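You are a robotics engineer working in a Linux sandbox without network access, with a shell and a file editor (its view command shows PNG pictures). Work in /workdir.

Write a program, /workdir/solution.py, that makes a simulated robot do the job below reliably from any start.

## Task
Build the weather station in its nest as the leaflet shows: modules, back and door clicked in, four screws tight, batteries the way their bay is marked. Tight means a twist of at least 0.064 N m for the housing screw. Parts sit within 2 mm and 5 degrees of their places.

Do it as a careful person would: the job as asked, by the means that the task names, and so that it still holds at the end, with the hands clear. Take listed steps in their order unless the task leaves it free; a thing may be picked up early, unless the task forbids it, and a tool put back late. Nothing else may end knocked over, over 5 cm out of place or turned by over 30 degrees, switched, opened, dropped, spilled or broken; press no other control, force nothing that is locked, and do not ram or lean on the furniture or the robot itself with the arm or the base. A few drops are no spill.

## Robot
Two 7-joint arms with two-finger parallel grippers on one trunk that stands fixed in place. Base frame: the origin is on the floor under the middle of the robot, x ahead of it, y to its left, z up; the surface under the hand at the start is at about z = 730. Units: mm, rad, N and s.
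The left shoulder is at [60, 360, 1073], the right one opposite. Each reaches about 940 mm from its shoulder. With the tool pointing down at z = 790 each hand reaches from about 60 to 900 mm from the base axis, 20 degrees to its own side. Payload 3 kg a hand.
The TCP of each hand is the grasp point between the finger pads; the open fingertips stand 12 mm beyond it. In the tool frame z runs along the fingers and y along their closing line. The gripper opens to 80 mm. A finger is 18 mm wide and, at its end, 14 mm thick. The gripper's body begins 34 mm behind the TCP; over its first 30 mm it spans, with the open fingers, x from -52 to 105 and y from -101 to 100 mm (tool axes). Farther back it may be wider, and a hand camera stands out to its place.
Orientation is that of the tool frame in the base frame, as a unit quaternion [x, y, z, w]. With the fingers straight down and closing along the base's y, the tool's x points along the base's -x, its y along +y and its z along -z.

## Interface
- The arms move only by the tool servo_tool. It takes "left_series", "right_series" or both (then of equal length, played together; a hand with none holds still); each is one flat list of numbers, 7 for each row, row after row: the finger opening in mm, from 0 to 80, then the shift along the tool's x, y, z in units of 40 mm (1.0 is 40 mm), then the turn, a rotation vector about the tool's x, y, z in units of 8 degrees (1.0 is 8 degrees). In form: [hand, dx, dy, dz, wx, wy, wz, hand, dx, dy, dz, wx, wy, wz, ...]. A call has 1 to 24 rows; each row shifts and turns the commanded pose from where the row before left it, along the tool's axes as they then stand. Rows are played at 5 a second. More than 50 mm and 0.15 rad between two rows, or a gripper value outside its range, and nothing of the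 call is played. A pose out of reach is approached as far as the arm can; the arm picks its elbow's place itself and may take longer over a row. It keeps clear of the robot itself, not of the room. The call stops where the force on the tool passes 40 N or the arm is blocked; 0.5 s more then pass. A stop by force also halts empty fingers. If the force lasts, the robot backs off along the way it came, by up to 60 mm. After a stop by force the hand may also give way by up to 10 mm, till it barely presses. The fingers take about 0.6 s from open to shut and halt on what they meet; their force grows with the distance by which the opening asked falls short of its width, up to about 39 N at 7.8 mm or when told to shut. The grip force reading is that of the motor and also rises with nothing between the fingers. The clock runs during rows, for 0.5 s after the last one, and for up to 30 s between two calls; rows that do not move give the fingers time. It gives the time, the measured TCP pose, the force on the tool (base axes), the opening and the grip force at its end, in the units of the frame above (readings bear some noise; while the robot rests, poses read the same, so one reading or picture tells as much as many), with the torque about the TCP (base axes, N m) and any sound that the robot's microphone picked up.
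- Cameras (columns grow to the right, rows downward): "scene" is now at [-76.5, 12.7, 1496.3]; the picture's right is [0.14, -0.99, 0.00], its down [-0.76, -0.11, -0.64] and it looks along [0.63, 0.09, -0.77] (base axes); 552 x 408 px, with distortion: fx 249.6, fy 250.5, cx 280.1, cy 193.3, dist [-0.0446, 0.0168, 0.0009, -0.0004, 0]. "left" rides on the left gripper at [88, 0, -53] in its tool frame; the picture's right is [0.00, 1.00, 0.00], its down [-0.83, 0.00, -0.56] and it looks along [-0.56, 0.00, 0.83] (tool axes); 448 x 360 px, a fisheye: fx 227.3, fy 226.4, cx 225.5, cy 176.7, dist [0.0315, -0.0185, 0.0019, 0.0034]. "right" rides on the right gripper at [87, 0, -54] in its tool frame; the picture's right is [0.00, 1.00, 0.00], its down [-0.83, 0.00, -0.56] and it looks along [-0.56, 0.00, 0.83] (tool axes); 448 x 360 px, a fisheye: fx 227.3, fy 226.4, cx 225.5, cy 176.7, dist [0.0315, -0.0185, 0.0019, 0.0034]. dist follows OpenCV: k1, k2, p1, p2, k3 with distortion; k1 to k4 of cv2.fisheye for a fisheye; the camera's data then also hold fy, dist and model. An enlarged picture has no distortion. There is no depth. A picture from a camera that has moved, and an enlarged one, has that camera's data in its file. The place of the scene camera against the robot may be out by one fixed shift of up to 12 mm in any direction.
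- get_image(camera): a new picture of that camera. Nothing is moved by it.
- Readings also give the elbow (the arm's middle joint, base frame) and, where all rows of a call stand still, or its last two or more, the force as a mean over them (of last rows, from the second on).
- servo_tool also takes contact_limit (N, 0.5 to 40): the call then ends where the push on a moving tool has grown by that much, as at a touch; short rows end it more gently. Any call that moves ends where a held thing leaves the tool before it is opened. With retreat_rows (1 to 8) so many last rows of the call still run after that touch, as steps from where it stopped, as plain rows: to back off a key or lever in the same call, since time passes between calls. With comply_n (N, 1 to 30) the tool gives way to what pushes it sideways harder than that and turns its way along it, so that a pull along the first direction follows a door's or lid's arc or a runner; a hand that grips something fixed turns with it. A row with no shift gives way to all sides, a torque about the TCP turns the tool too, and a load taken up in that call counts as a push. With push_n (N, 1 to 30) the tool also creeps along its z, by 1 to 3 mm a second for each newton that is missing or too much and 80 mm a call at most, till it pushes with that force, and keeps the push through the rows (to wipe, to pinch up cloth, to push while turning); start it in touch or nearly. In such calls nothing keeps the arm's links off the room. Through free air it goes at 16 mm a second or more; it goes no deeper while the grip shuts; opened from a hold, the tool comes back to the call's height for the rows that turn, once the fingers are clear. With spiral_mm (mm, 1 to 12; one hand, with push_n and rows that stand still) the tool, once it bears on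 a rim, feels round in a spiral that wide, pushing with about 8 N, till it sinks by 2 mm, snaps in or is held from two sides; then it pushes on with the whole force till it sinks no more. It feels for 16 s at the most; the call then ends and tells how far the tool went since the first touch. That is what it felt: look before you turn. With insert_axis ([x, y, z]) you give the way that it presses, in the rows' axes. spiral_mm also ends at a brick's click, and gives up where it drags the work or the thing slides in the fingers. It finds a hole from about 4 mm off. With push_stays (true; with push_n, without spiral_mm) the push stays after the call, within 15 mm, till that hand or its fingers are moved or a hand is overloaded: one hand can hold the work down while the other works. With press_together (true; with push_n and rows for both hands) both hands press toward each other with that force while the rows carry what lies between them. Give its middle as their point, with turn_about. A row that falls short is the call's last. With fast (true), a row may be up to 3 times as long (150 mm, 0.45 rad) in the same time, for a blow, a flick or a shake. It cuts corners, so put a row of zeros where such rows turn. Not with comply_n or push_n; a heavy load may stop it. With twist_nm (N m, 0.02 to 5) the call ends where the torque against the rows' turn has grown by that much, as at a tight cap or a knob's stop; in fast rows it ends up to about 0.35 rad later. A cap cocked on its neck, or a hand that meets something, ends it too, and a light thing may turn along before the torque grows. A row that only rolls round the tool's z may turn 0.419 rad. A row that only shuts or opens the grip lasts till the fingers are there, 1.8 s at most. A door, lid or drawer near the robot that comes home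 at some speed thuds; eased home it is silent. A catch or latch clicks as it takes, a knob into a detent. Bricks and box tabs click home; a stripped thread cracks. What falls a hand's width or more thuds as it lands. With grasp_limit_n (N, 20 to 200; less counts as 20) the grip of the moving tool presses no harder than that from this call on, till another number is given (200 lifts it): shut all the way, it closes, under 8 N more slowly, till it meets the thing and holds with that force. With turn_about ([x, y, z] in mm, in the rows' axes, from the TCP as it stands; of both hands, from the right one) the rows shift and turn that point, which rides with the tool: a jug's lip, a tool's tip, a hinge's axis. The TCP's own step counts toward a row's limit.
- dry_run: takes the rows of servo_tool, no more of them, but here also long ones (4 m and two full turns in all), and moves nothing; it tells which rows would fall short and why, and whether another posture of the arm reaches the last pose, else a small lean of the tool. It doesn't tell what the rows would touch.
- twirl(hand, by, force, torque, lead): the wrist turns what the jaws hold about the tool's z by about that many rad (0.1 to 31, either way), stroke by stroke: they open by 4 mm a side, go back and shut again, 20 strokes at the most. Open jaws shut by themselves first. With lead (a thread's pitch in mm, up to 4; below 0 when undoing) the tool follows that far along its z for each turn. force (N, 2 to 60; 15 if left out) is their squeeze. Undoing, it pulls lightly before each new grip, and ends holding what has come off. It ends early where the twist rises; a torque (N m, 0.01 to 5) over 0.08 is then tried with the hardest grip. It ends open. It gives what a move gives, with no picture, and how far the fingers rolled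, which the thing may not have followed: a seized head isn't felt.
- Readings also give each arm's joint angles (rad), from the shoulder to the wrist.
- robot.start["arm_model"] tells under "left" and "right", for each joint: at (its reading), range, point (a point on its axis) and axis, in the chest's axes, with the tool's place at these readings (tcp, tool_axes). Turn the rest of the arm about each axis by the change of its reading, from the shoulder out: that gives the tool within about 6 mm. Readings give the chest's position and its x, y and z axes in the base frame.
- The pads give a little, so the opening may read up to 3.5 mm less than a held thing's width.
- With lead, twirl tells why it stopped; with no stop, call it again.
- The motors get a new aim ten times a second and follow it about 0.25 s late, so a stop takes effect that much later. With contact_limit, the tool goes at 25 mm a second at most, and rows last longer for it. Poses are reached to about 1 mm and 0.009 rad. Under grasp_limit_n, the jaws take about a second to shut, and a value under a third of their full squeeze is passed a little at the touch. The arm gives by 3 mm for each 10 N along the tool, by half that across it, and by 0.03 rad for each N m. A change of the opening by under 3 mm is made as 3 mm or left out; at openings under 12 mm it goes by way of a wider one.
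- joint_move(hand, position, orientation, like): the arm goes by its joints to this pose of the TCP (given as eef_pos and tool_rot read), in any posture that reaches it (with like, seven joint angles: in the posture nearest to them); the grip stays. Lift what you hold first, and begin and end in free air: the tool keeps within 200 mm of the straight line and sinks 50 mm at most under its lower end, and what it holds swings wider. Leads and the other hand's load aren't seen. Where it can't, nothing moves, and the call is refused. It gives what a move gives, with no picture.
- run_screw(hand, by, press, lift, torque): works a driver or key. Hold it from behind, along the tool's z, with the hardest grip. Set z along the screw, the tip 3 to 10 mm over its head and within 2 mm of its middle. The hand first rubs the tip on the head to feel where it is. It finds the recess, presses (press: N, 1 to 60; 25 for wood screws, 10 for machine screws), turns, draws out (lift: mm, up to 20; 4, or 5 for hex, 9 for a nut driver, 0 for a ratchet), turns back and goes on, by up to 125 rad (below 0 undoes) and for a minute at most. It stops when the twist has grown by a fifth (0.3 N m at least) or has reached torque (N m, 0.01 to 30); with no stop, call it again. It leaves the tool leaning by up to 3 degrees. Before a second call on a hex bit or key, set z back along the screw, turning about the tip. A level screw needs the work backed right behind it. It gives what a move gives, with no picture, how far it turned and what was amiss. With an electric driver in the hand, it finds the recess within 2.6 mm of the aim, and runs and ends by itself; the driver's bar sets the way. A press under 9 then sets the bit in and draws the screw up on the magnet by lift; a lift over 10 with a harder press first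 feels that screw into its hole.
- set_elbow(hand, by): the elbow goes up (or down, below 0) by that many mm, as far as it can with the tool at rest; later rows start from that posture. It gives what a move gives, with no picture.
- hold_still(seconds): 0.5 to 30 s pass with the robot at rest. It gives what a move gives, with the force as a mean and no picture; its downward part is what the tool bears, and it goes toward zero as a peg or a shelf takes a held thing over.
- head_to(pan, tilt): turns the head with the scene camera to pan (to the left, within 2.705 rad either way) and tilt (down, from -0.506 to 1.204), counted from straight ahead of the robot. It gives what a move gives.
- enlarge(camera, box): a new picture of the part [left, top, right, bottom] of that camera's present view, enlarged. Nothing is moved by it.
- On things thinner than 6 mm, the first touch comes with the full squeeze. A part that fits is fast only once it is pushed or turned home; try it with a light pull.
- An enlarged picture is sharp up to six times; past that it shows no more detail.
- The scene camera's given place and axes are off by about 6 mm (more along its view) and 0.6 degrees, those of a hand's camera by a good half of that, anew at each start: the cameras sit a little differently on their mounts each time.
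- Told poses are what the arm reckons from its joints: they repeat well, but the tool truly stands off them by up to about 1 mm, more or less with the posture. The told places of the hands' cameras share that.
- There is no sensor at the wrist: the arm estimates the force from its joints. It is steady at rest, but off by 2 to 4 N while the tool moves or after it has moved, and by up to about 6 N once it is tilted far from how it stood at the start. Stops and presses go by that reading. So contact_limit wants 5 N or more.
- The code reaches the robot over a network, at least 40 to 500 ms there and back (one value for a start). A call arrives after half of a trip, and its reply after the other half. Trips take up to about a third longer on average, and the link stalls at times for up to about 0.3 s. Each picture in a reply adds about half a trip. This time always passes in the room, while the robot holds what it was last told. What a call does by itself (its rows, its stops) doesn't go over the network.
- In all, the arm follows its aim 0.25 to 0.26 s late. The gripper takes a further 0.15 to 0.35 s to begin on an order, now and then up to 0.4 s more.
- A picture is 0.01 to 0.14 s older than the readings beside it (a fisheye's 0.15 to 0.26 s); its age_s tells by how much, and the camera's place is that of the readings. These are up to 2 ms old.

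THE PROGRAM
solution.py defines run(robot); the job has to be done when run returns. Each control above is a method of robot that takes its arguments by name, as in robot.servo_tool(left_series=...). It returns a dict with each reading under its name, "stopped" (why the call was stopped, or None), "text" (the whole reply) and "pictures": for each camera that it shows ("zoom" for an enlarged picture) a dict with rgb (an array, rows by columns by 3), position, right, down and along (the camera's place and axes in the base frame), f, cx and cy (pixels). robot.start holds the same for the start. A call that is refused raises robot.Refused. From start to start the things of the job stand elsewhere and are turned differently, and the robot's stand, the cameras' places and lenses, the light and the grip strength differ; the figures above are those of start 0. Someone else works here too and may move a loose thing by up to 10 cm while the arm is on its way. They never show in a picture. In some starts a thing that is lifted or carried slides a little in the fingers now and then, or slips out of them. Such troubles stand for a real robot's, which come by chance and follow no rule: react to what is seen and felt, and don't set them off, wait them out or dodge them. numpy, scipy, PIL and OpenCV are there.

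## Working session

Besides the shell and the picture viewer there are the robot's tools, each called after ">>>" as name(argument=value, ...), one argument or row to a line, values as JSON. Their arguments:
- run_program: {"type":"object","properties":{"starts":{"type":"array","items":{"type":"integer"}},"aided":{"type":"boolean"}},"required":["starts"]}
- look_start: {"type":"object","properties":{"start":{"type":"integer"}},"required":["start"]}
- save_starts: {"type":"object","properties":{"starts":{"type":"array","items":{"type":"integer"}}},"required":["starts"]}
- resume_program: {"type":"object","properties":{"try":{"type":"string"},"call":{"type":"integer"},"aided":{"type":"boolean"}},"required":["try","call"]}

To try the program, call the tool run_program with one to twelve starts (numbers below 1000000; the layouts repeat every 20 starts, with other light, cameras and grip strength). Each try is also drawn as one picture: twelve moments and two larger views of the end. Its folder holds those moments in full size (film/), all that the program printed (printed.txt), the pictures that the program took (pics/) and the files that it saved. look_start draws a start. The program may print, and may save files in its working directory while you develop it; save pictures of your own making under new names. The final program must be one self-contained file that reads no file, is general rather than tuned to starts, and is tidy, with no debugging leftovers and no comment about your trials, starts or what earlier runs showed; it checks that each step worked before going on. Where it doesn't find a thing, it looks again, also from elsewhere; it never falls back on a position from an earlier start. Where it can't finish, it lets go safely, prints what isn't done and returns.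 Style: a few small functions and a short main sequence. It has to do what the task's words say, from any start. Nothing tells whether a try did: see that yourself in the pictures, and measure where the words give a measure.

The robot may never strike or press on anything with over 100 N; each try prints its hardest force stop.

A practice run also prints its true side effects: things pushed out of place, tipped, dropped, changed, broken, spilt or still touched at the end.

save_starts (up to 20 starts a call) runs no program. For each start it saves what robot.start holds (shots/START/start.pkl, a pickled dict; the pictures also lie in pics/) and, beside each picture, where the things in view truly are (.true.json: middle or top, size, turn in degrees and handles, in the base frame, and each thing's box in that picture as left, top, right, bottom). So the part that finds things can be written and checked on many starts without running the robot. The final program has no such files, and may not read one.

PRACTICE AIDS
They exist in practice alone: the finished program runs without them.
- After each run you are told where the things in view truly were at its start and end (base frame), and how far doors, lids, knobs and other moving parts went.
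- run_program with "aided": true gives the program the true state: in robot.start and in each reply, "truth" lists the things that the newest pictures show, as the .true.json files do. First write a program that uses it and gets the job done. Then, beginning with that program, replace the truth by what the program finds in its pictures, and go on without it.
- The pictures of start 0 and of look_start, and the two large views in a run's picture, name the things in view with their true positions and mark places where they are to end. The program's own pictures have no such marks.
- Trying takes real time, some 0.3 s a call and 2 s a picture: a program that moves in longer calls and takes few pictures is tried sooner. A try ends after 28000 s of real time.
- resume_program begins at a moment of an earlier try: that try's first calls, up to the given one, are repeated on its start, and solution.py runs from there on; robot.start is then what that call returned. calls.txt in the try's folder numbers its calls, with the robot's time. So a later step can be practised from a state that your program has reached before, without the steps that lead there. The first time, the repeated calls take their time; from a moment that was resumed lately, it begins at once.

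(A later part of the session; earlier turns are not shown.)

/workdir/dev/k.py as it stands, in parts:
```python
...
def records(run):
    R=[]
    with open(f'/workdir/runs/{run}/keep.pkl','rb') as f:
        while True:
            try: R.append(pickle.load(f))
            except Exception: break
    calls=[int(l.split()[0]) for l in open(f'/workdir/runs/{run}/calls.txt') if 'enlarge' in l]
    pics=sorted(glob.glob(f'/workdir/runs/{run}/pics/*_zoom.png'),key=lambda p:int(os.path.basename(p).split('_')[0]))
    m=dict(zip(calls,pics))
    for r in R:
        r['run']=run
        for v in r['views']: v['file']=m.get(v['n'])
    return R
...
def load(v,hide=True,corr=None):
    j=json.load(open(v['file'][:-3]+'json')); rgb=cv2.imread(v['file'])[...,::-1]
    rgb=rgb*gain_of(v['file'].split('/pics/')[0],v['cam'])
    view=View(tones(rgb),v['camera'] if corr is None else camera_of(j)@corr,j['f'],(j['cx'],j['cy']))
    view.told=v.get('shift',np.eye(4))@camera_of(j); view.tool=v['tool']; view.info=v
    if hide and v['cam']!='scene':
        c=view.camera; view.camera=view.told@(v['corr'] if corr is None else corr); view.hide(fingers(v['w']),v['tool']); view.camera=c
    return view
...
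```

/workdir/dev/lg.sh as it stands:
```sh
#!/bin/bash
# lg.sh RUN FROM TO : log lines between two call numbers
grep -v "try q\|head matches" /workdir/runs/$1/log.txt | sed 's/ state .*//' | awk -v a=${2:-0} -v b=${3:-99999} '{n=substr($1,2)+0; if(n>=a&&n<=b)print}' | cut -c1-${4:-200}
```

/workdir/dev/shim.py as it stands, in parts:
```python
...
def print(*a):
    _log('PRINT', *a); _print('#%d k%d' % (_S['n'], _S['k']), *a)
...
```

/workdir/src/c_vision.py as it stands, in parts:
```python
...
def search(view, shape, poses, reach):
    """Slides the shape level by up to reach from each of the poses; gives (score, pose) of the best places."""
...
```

View /workdir/dev/m.png

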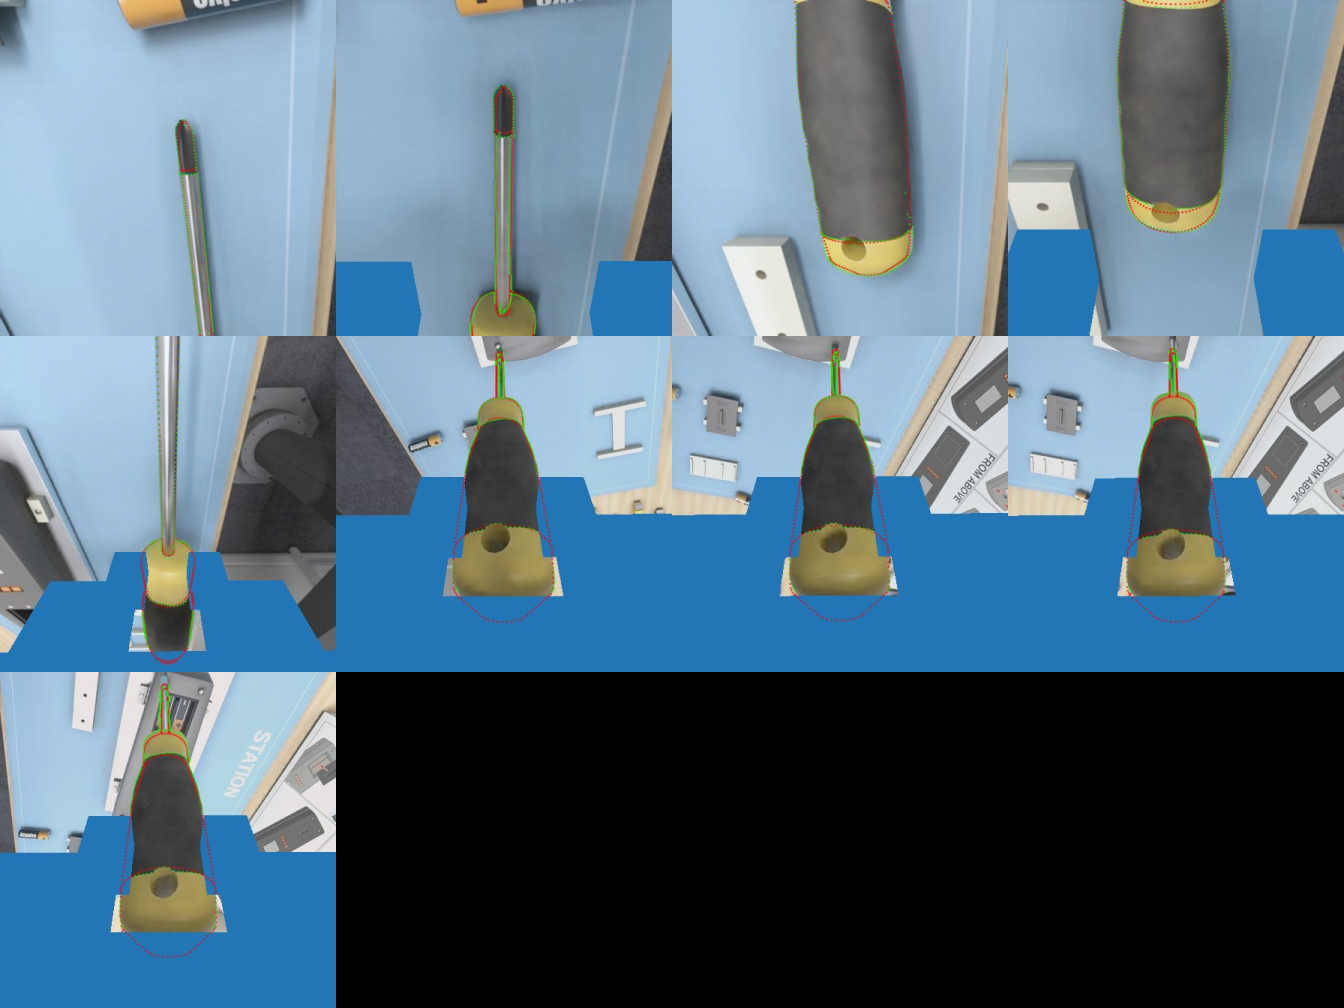

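```bash
cd /workdir && for s in 203 207 209 219 205 217 210; do echo == $s; grep -B4 "no room" runs/052_start$s/log.txt | grep -v "try q\|matches\|POSTURE\|^--" | python3 -c "
import sys,re
out=[];cur=''
for l in sys.stdin:
    if 'TAKE' in l: cur=l.split()[0]+' '+re.sub(r' placer.*','',l.split('TAKE')[1].strip())
    if 'fit take' in l: m=re.search(r'q([\d.]+) moved.*?\] \[.*?\] (\[.*?\]).*?(TRUE d=\[.*?\])?( yaw[-\d.]+ tilt\d+)?\$',l); cur+=' q'+m[1]+' '+m[2]+' '+str(m[3])
    if 'lower' in l: m=re.search(r'left ([\d.-]+) err.*?\] \[.*?\] (\[.*?\]).*(yaw[-\d]+)',l); cur+=' LEFT '+m[1]+' '+m[2]+m[3]
    if 'no room' in l and 'PRINT' in l: out.append(cur); cur=''
print('\n'.join(out[:6]))
"; done
```

```text
== 203
#994 screw shift left pitch 0 q0.49 [536.1  25.  737.5] TRUE d=[ 1.4  0.5 -1.5] LEFT 7.3 [553.   19.7 758.3]yaw-19
 q0.50 [535.4  25.  739. ] TRUE d=[ 0.7  0.5 -0.1] LEFT 11.8 [533.3  25.5 761.3]yaw-18
 q0.48 [536.   25.2 737.9] TRUE d=[ 1.3  0.5 -1.3] LEFT 7.3 [553.1  18.8 758.4]yaw-20
 q0.72 [535.3  25.  738.8] TRUE d=[ 0.8  0.4 -0.7] LEFT 11.7 [543.1  22.3 761.3]yaw-109
== 207
#738 screw pass left pitch 0 q0.58 [540.8 149.  739.9] TRUE d=[-0.1 -0.6  0.3] LEFT 11.2 [540.6 151.7 761.5]yaw-74
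#759 screw shift left pitch 0 q0.65 [539.8 148.4 739.5] TRUE d=[-0.5 -1.  -0.1] LEFT 11.5 [542.3 140.9 761.5]yaw20
#779 screw shift left pitch 0 q0.56 [540.7 148.6 739. ] TRUE d=[-0.2 -1.  -0.5] LEFT 10.0 [545.5 131.5 761.4]yaw-75
#800 screw shift left pitch 0 q0.64 [540.  148.5 739.4] TRUE d=[-0.4 -0.9 -0.1] LEFT 11.4 [542.1 141.1 761.3]yaw19
#823 screw pass left pitch 0 q0.65 [540.6 148.7 739.4] TRUE d=[-0.2 -0.8 -0.1] LEFT 11.4 [540.5 151.1 761.5]yaw-73
#995 screw shift left pitch 0 q0.60 [540.6 149.4 740.1] TRUE d=[-0.3 -0.2  0.7] LEFT 8.4 [545.7 132.6 761.3]yaw-74
== 209
#641 screw pass left pitch 0 q0.54 [477.4 -83.2 738.7] TRUE d=[-0.3  0.3 -0.9] LEFT 11.7 [479.1 -83.6 761. ]yaw169
#955 screw pass right pitch 0 q0.42 [499.2 -63.3 738.6] TRUE d=[-0.3  0.2 -1.1] LEFT 8.9 [500.6 -64.8 758.2]yaw124
#980 screw pass right pitch 0 q0.39 [499.2 -63.6 739.1] TRUE d=[-0.   0.1 -0.6] LEFT 8.7 [500.1 -65.1 758.2]yaw122
#1002 screw shift right pitch 0 q0.56 [499.  -63.9 738.9] TRUE d=[ 0.  -0.1 -0.8] LEFT 11.9 [495.3 -57.3 761.1]yaw30
#1022 screw shift right pitch 0 q0.38 [498.8 -64.1 739.5] TRUE d=[-0.3 -0.3 -0.3] LEFT 10.1 [490.3 -49.  761.6]yaw121
#1045 screw pass right pitch 0 q0.38 [499.1 -63.9 739.4] TRUE d=[-0.3 -0.3 -0.2] LEFT 8.5 [499.6 -65.3 758.5]yaw123
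== 219
 q0.66 [527.7 -96.2 737.1] TRUE d=[ 0.4  0.1 -2. ] LEFT 9.7 [535.7 -96.3 757.9]yaw90
 q0.50 [529.1 -97.8 736. ] TRUE d=[ 1.6 -1.1 -2.3] LEFT 4.3 [527.5 -97.9 750.5]yaw4
 LEFT 13.1 [450.4   0.1 971.1]yaw90
== 205
#528 pressure module fit right pitch 0 q1.00 [ 629.1 -496.8  729.8] TRUE d=[ 0.1  0.2 -0.5] LEFT 3.0 [ 629.4 -496.5  750.2]yaw110
#554 pressure module fit right pitch 0 q0.94 [ 629.4 -497.1  729.6] TRUE d=[ 0.4 -0.1 -0.7] LEFT 3.1 [ 629.  -497.3  750.1]yaw20
#580 pressure module fit right pitch 0 q1.00 [ 629.1 -496.8  729.8] TRUE d=[ 0.1  0.1 -0.5] LEFT 2.8 [ 628.8 -496.6  750. ]yaw110
#606 pressure module fit right pitch 0 q0.94 [ 629.1 -497.   730.2] TRUE d=[ 0.1 -0.1 -0.1] LEFT 2.8 [ 629.  -497.4  750.5]yaw20
#632 pressure module fit right pitch 0 q1.00 [ 628.9 -497.   730.1] TRUE d=[-0.   0.  -0.2] LEFT 2.7 [ 628.9 -496.7  750.2]yaw110
#658 pressure module fit right pitch 0 q0.95 [ 629.2 -497.   730.3] TRUE d=[ 0.2 -0.1  0. ] LEFT 2.7 [ 628.1 -497.2  750.5]yaw20
== 217
#143 display glass fit left pitch 0 q0.83 [554.1 264.5 745.5] TRUE d=[0.7 0.5 0. ] LEFT 2.6 [553.8 260.2 761. ]yaw-89
#177 display glass fit left pitch 0 q0.85 [554.1 264.3 745.4] TRUE d=[ 0.8  0.3 -0.2] LEFT 2.9 [553.9 259.9 761.2]yaw-89
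#211 display glass fit left pitch 0 q0.84 [554.1 264.3 745.6] TRUE d=[0.7 0.3 0.1] LEFT 2.5 [554.3 260.  761.1]yaw-88
#245 display glass fit left pitch 0 q0.84 [554.1 264.4 745.5] TRUE d=[ 0.7  0.5 -0.1] LEFT 3.0 [554.1 259.7 761.3]yaw-88
#279 display glass fit left pitch 0 q0.87 [554.  264.1 745.4] TRUE d=[ 0.6  0.2 -0.1] LEFT 2.4 [554.  259.9 760.7]yaw-88
#313 display glass fit left pitch 0 q0.85 [554.  264.2 745.5] TRUE d=[ 0.7  0.3 -0.1] LEFT 2.7 [553.9 259.3 761.2]yaw-89
== 210
#432 radio module fit right pitch 0 q0.99 [ 640.  -477.4  737.3] TRUE d=[ 0.1  0.6 -0.7] LEFT 9.4 [ 640.6 -477.7  763.9]yaw-91
```

```bash
cd /workdir && python3 - <<'E'
import cv2,glob,numpy as np
def zoomfile(run,n):
    calls=[int(l.split()[0]) for l in open(f'runs/{run}/calls.txt') if 'enlarge' in l]
    pics=sorted(glob.glob(f'runs/{run}/pics/*_zoom.png'),key=lambda p:int(p.split('/')[-1].split('_')[0]))
    c=max(k for k in calls if k<=n); return pics[calls.index(c)]
I=[]
for run,n in [('052_start207',728),('052_start207',738),('052_start209',945),('052_start209',980),('052_start209',630),('052_start217',135),('052_start205',518),('052_start205',528),('052_start211',48),('052_start211',8),('052_start203',985),('052_start210',432)]:
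    f=zoomfile(run,n); i=cv2.imread(f); k=336/max(i.shape[:2]); i=cv2.resize(i,None,fx=k,fy=k,interpolation=cv2.INTER_AREA); i=np.pad(i,((0,336-i.shape[0]),(0,336-i.shape[1]),(0,0)))
    cv2.putText(i,f'{run[-3:]} {n}',(3,15),0,.5,(0,0,255),2); I.append(i)
cv2.imwrite('dev/m.png',np.vstack([np.hstack(I[k:k+4]) for k in (0,4,8)]))
E
dev/lg.sh 052_start211 0 50 200
```

```text
#1 1s     head_to right  [468.9, -220.3, 1059.8] F [0.5, 0.1, -0.4] 
#34 43s calibrate [0.3 1.4 7.2] [0.12, -0.29, 0.07] [617.8  75.2 745. ] lean[-0.  0.] yaw0.0 TRUE d=[-0.1  0.2  0. ] yaw-90.0 tilt0
#34 43s   fit get_bearings FRONT q0.79 moved [-0. -0. -0.] [-0.  0.  0.] [617.8  75.2 745. ] lean[-0.  0.] yaw0.0 TRUE d=[-0.1  0.2  1.4] yaw-90.0 tilt0
#43 58s   lower left left 5.8 err [-0.1 -0.1  5.8] [-0.  -0.3  0.3] [569.8 115.1 758.1] lean[ 0.  -0.3] yaw0 F [3.8, 0.7, 2.6]
#44 59s level -0.2163356793936373
#48 69s PRINT Trying again: it is not to be seen.
```

View /workdir/dev/m.png

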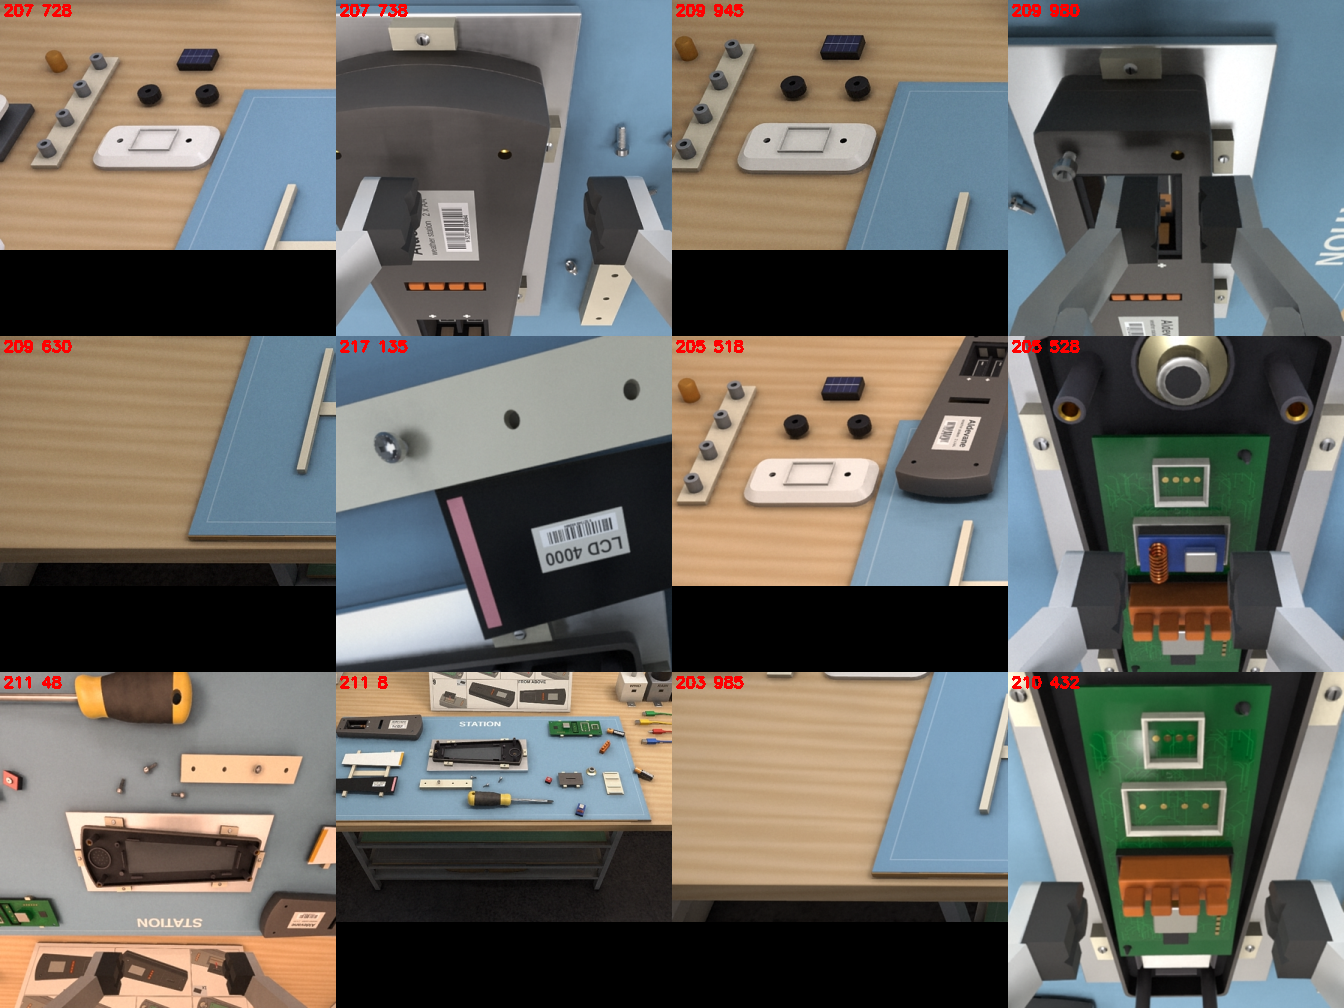

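```bash
cd /workdir && for s in 210 219; do echo == $s; grep "run_screw" runs/052_start$s/log.txt | grep -v "turned: 0.0 " | cut -c1-190 | sed 's/stops so far[^|]*| //' | head -14; grep -c "no recess" runs/052_start$s/log.txt; done; for s in 203 207 209 210 219; do echo == $s;  grep "twirl\|SCREW_HEAD" runs/052_start$s/log.txt | python3 -c "
import sys,re
o=''
for l in sys.stdin:
    if 'twirl' in l:
        m=re.search(r'twirl (\w)\w+ .*rolled: ([-\d.]+) \| strokes: (\d+)(.*)',l); o+=' %s%.0f/%s%s'%(m[1],float(m[2]),m[3],'T' if 'torque' in m[4] else 'R' if 'room' in m[4] else m[4][:60] if 'stopped' in m[4] else '')
    else:
        m=re.search(r'q([\d.]+) moved (\[.*?\]) \[.*?\] (\[.*?\])',l); print(o,'-> q',m[1],m[2],m[3]); o=''
"; done; python3 - <<'E'
import json,glob
for t in json.load(open(glob.glob('/workdir/shots/0/pics/*scene.true.json')[0])):
    if any(k in t['name'] for k in ('kit board','rack','nest','driver','cradle','rest')): print(t['name'],t.get('centre'),t.get('size'))
E
```

```text
== 210
#1360 3222s     run_screw left  [599.1, 56.0, 918.6] F [-0.4, 0.4, 0.3] turned: 0.698
#1512 3769s     run_screw left  [605.3, 35.7, 957.4] F [-1.9, 1.2, -0.1] turned: 9.966 | stopped: it turns freely and follows no thread
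#1692 4519s     run_screw left  [592.3, -170.5, 961.4] F [-1.3, 1.0, 0.2] turned: 5.637 | stopped: it turns freely and follows no thread
#1835 5435s     run_screw left  [636.7, 40.8, 957.0] F [-2.6, 1.5, 2.0] turned: 0.75 | stopped: the twist has grown
#1970 5906s     run_screw left  [639.8, -164.1, 959.8] F [-1.6, 2.4, -0.1] turned: 1.03
45
== 219
#1299 2449s     run_screw left  [592.2, -113.9, 960.4] F [0.1, -1.5, -3.1] turned: 9.879
#1310 2520s     run_screw left  [588.9, -124.4, 964.7] F [-0.6, -1.1, -2.7] turned: 4.206
#1386 3037s     run_screw left  [600.7, 91.3, 956.5] F [0.4, -0.6, -1.8] turned: 9.983
#1397 3092s     run_screw left  [596.3, 94.3, 960.7] F [-0.6, -1.4, -1.6] turned: 8.43 | stopped: it turns freely and follows no thread
#1408 3168s     run_screw left  [597.3, 91.9, 960.0] F [0.1, -1.9, -3.7] turned: 3.508
#1587 3665s     run_screw left  [589.4, -120.1, 960.5] F [0.9, -1.8, -3.2] turned: 6.999 | stopped: it turns freely and follows no thread
#1598 3718s     run_screw left  [589.3, -118.8, 961.4] F [-0.6, -2.2, -2.9] turned: 6.824 | stopped: it turns freely and follows no thread
#1784 4527s     run_screw left  [593.4, -120.2, 960.7] F [-0.6, -2.0, -4.1] turned: 4.381
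#1795 4586s     run_screw left  [590.1, -121.8, 960.7] F [0.2, -1.1, -3.3] turned: 5.253 | stopped: it turns freely and follows no thread
#1806 4654s     run_screw left  [596.6, -122.6, 957.4] F [-0.8, -3.2, -2.0] turned: 9.966 | stopped: it turns freely and follows no thread
#1817 4718s     run_screw left  [643.9, -125.3, 962.4] F [-0.2, -2.5, -2.9] turned: 9.983
#1827 4790s     run_screw left  [641.4, -119.4, 965.9] F [-0.6, -2.0, -2.2] turned: 4.224
#1837 4838s     run_screw left  [649.1, -118.7, 964.9] F [-0.4, -2.7, -2.7] turned: 6.51 | stopped: it turns freely and follows no thread
#1847 4913s     run_screw left  [645.5, -121.5, 964.4] F [-0.2, -1.7, -3.9] turned: 6.493
44
== 203
 l8/11 l9/8 l8/10T -> q 0.70 [-1.1  0.2  1.4] [ 590.  -170.   769.8]
 r2/2T -> q 0.54 [1.2 2.9 0.2] [ 647.2 -167.5  768.4]
== 207
 l7/6T -> q 0.45 [-1.7 -1.6  0.2] [587.8 -22.8 768.6]
 l8/10T -> q 0.53 [-0.3 -1.5  1.3] [644.4 -23.4 770. ]
== 209
 l7/11 l10/11 l9/9 l9/9 l2/3T -> q 0.61 [-1.1  1.1  0.5] [ 540.4 -170.5  768.8]
 r12/11 r8/9 r13/7 r5/8T -> q 0.73 [ 0.3 -0.6  0.2] [ 596.8 -171.6  768.6]
 r3/5T -> q 0.65 [-0.8  0.5  3.8] [550.3  31.6 771.5]
== 210
 l13/9 l13/8 l9/9 l1/3T -> q 0.55 [-0.6 -0.3 -0.3] [ 590.  -170.4  768.1]
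 l15/8 l4/7R -> q 0.57 [-1.  -0.2  1.9] [ 645.2 -170.4  770.3]
 l9/9 l7/10 l7/9 l7/12 l6/10 l1/2T -> q 0.46 [-0.2 -0.8  0.7] [600.4  31.7 768.8]
 l5/8 l9/10 l9/7 l6/10 l7/4T -> q 0.47 [-0.8 -1.2  0.7] [635.8  30.8 768.9]
== 219
 r2/3T -> q 0.48 [ 0.9  1.8 -0. ] [ 591.8 -119.4  767.6]
 r2/3T -> q 0.49 [ 0.6  2.2 -0.4] [ 647.  -119.   767.8]
 l10/9 l8/10 l8/11 l9/9 l1/2T -> q 0.57 [-1.8 -0.4  0.6] [597.9  81.2 768.7]
 l9/10 l11/9 l12/8 l4/4T -> q 0.45 [ 0.6 -0.9  0. ] [634.4  81.  768.5]Traceback (most recent call last):
  File "<stdin>", line 3, in <module>
  File "<stdin>", line 3, in <genexpr>
TypeError: string indices must be integers, not 'str'
```

```bash
cd /workdir && dev/lg.sh 052_start203 740 960 185 | grep -v "matches\|POSTURE\|fit check\|locate\|identify\|fit take\|twirl" | head -50; grep -c POSTURE runs/052_start*/log.txt | tr '\n' ' '; grep -h POSTURE runs/052_start*/log.txt | python3 -c "
import sys,re
L=[(abs(float(re.search(r'yaw[-\d]+ \[(.*?)\]',l)[1].split(',')[2])),l) for l in sys.stdin]
for a,l in sorted(L)[::-1][:40:5]: print(l.strip()[:190])"
```

```text
#746 1184s   lower left left 0.3 err [-0.   0.2  0.3] [-0.1  0.5  0.3] [ 511.5 -138.   750.8] lean[-0.1  0.5] yaw2 F [0.2, -1.6, -0.9]
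#747 1186s   gripped left screw pass w 1.4 slip [-0.1  0.   0.3] [-0.   1.1  0. ]
#749 1187s     slip [-0.1  0.   0.3] [-0.   1.1  0. ] w 1.4 TRUE d=[-0.6 -0.2 -0.3] yaw-108.0 tilt80
#761 1208s   lower right left -0.2 err [ 0.4 -0.4 -0.2] [ 0.1 -0.2 -0. ] [450.4  -0.3 955.8] lean[-0.2 -0. ] yaw90 F [-1.7, -3.7, -0.9]
#762 1210s   gripped right screw fit w 6.1 slip [-0.3  0.  -0.2] [-0.   0.1  0. ]
#768 1222s     slip [-0.4  0.2 -2. ] [-0.   1.1 -0. ] w 6.1 TRUE d=[0.6 0.4 1.4] yaw103.0 tilt1
#776 1231s   lower right left 3.1 err [ 0.1 -0.6  3.2] [ 0.3 -0.2  0.1] [ 646.3 -171.7  795.8] lean[ 1.3 -0.2] yaw90 F [1.0, -3.2, 5.7]
#779 1234s   lower right left 0.6 err [-0.6 -0.8  0.6] [ 0.  -0.2 -0.2] [ 645.4 -171.3  793.7] lean[ 0.  -0.2] yaw90 F [-0.6, -1.8, 0.4]
#786 1261s   fit offset_from_seat SCREW_HEAD q0.54 moved [1.2 2.9 0.2] [0. 0. 0.] [ 647.2 -167.5  768.4] lean[-0.   0.1] yaw-0.1 TRUE d=[2.2 2.5 2.3] yaw11.0 tilt0
#786 1261s PRINT Trying again: the screw is not home.
#786 1261s MOUNT 9 screw
#822 1317s  TAKE screw fit right pitch 0 placer right twist 5 stretch 515
#837 1335s   lower right left -0.0 err [ 0.7  0.3 -0. ] [-0.4 -0.3  0. ] [519.4  18.5 767.2] lean[-0.4 -0.3] yaw79 F [-1.9, -2.5, 0.0]
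#838 1337s   gripped right screw fit w 6.1 slip [ 0.5  0.  -1. ] [0. 0. 0.]
#840 1338s     slip [ 0.6  0.3 -0.9] [-0.1  1.9  0. ] w 6.1 TRUE d=[1.  0.7 1.8] yaw-90.0 tilt0
#842 1341s     slip [ 0.6  0.3 -1. ] [-0.1  1.5  0. ] w 6.1 TRUE d=[1.3 0.6 1.5] yaw-95.0 tilt2
#846 1346s   lower right left 15.9 err [ 0.3 -0.1 16.1] [ 0.2 -0.1  0.2] [ 646.4 -169.7  811. ] lean[ 1.6 -0. ] yaw90 F [-1.3, -3.3, -0.4]
#848 1348s     slip [ 0.6  0.4 -1. ] [-0.1  1.5  0. ] w 6.1 TRUE d=[0.5 0.9 1.8] yaw-95.0 tilt2
#852 1353s   lower right left 15.9 err [ 0.1 -0.1 16. ] [-0.  -0.4  0.2] [ 646.3 -169.7  810.9] lean[ 1.5 -0.3] yaw90 F [-1.6, -1.8, 1.0]
#854 1355s     slip [ 0.6  0.5 -1. ] [-0.1  1.5 -0. ] w 6.1 TRUE d=[0.4 0.8 1.5] yaw-95.0 tilt2
#858 1360s   lower right left 16.1 err [-0.3 -0.1 16.2] [-0.1 -0.2  0.2] [ 646.  -169.7  811.1] lean[ 1.4 -0.1] yaw90 F [-1.3, -3.8, 0.6]
#860 1362s     slip [ 0.7  0.5 -1. ] [-0.   1.4 -0. ] w 6.1 TRUE d=[0.7 0.4 1.5] yaw-95.0 tilt2
#864 1367s   lower right left 16.0 err [ 0.1  0.1 16.1] [0.1 0.2 0.2] [ 647.1 -169.5  811. ] lean[1.5 0.3] yaw90 F [1.6, -3.1, 2.8]
#866 1369s     slip [ 0.7  0.4 -1.1] [ 0.   1.5 -0. ] w 6.1 TRUE d=[1.4 0.5 1.5] yaw-95.0 tilt2
#870 1374s   lower right left 16.1 err [ 0.3 -0.3 16.5] [0.1 0.1 0.2] [ 646.6 -169.2  811.4] lean[1.5 0.3] yaw90 F [-0.1, -4.6, 1.6]
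#872 1376s     slip [ 0.7  0.4 -1. ] [ 0.1  2.5 -0. ] w 6.1 TRUE d=[0.4 0.5 1.6] yaw-95.0 tilt2
#876 1381s   lower right left 16.0 err [ 0.6 -0.3 16. ] [-0.1  0.1 -0. ] [ 646.1 -170.   810.9] lean[2.3 0.3] yaw90 F [1.2, -4.6, 2.4]
#878 1383s     slip [ 0.7  0.3 -1.1] [ 0.1  1.8 -0. ] w 6.1 TRUE d=[1.  0.4 1.6] yaw-94.0 tilt3
#882 1388s   lower right left 16.1 err [ 0.1 -0.3 16.2] [-0.1 -0.1  0. ] [ 646.2 -170.6  811. ] lean[1.7 0.1] yaw90 F [1.7, -3.8, 1.7]
#882 1388s PRINT Trying again: the screw does not go in.
#892 1405s   lower right left 1.5 err [0.2 1.1 1.5] [-0.  -0.1  0.3] [469.5 103.2 762.1] lean[1.8 0.1] yaw94 F [1.0, 0.1, 4.8]
#894 1407s MOUNT 9 screw
#906 1432s  TAKE screw fit right pitch 0 placer right twist 16 stretch 537
#921 1451s   lower right left -0.1 err [-0.5  0.6 -0.1] [0.3 0.  0.3] [518.2  52.8 770.1] lean[0.3 0. ] yaw71 F [-0.9, -3.0, -0.6]
#922 1452s   gripped right screw fit w 5.8 slip [0.4 0.  0. ] [0.  0.4 0. ]
#924 1454s     slip [0.7 0.8 1.7] [-0.3  0.9 -0. ] w 5.8 TRUE d=[-0.2 -0.   2.9] yaw-75.0 tilt3
#926 1457s     slip [0.8 0.7 1.7] [-0.5  0.8 -0. ] w 5.8 TRUE d=[ 0.2 -0.8  2.1] yaw-70.0 tilt3
#930 1462s   lower right left 16.6 err [ 0.6 -0.2 16.7] [ 0.3 -0.4  0.2] [ 647.  -170.1  814.3] lean[ 1.1 -0.7] yaw90 F [-0.5, -2.0, 6.2]
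#932 1464s     slip [0.9 0.8 1.7] [-0.6  2.4  0. ] w 5.8 TRUE d=[ 0.7 -0.1  2.2] yaw-71.0 tilt5
#936 1470s   lower right left 16.6 err [-0.  -0.1 16.7] [ 0.3 -0.5  0. ] [ 646.4 -170.3  814.3] lean[ 2.8 -0.8] yaw90 F [1.0, -2.8, 2.3]
#938 1472s     slip [1.  0.6 1.6] [-0.7  3.1  0. ] w 5.8 TRUE d=[ 1.2 -0.6  2.2] yaw-71.0 tilt4
#942 1477s   lower right left 16.8 err [ 0.1 -0.3 17. ] [ 0.2 -0.2 -0.4] [ 646.3 -170.5  814.6] lean[ 3.3 -0.8] yaw89 F [1.3, -4.2, 2.8]
#944 1479s     slip [1.1 0.6 1.5] [-0.8  3.4  0. ] w 5.8 TRUE d=[ 1.1 -0.6  2.4] yaw-71.0 tilt4
#948 1484s   lower right left 16.5 err [ 0.4  0.8 16.6] [-0.   0.1  0.2] [ 647.2 -169.4  814.1] lean[ 3.4 -0.5] yaw90 F [-2.5, -3.0, 2.7]
#950 1486s     slip [1.2 0.7 1.7] [-1.   5.8  0.1] w 5.8 TRUE d=[ 1.2 -0.4  1.8] yaw-72.0 tilt8
#954 1491s   lower right left 16.2 err [ 0.1  1.4 16.4] [ 0.1 -0.2  0.3] [ 646.4 -168.6  814. ] lean[ 5.9 -0.9] yaw90 F [2.2, -2.6, 3.4]
#956 1493s     slip [1.3 0.7 2. ] [-1.1  8.3  0.1] w 5.8 TRUE d=[0.5 0.8 1.3] yaw-73.0 tilt14
#956 1493s PRINT Trying again: the screw has slid in the fingers.
#959 1502s     servo_tool right  [553.8, 48.3, 828.2] F [0.2, -4.4, 1.2] stopped in row 14 (right hand): the held thing left the tool; the commanded pose is now the measured one
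#959 1502s PRINT Trying again: the right hand was stopped: stopped in row 14 (right hand): the held thing left the tool; the commanded pose is now the measured one.
runs/052_start203/log.txt:77 runs/052_start205/log.txt:1 runs/052_start207/log.txt:31 runs/052_start209/log.txt:12 runs/052_start210/log.txt:255 runs/052_start211/log.txt:1 runs/052_start217/log.txt:9 runs/052_start219/log.txt:376 #1212 2434s   POSTURE right [ 466.1 -236.9  804.9] lean[-0.2  0. ] yaw90 [-2.121, -0.311, 2.529, 2.606, 0.572, 0.328, -1.688] [184.9, -248.0, 1353.1]
#1214 2436s   POSTURE right [442.  -27.6 826.5] lean[ 0.3 -0. ] yaw90 [-1.735, -0.419, 2.506, 2.351, 0.532, 0.504, -1.23] [139.0, -181.0, 1335.0]
#1038 1796s   POSTURE right [575.1 235.9 825.6] lean[ 0.3 -0.2] yaw90 [-1.965, -1.225, 2.498, 0.906, 0.66, 1.173, -0.925] [228.9, -83.9, 1118.3]
#1207 2426s   POSTURE right [466.2 -85.1 805.4] lean[-0.1 -0. ] yaw26 [-1.813, -0.464, 2.492, 2.382, 0.644, 0.464, -0.314] [156.0, -178.2, 1326.0]
#1082 1658s   POSTURE left [601.3  32.9 817.1] lean[ 0.2 -0.3] yaw-75 [-1.981, -0.757, 2.485, 1.857, 0.651, 0.749, -1.173] [212.0, 136.9, 1258.0]
#844 1173s   POSTURE left [520.5 -58.8 805.1] lean[0.2 0. ] yaw3 [-1.772, -0.766, 2.48, 1.885, 0.686, 0.735, 0.361] [163.1, 108.9, 1255.9]
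#890 1401s   POSTURE right [518.8 -17.6 805.2] lean[ 0.2 -0. ] yaw81 [-1.808, -0.654, 2.47, 2.086, 0.696, 0.634, -1.23] [166.9, -135.0, 1283.9]
#912 1441s   POSTURE right [518.6  52.3 804.7] lean[-0.2  0. ] yaw71 [-1.744, -0.77, 2.449, 1.908, 0.723, 0.735, -0.956] [157.8, -106.9, 1256.1]
```

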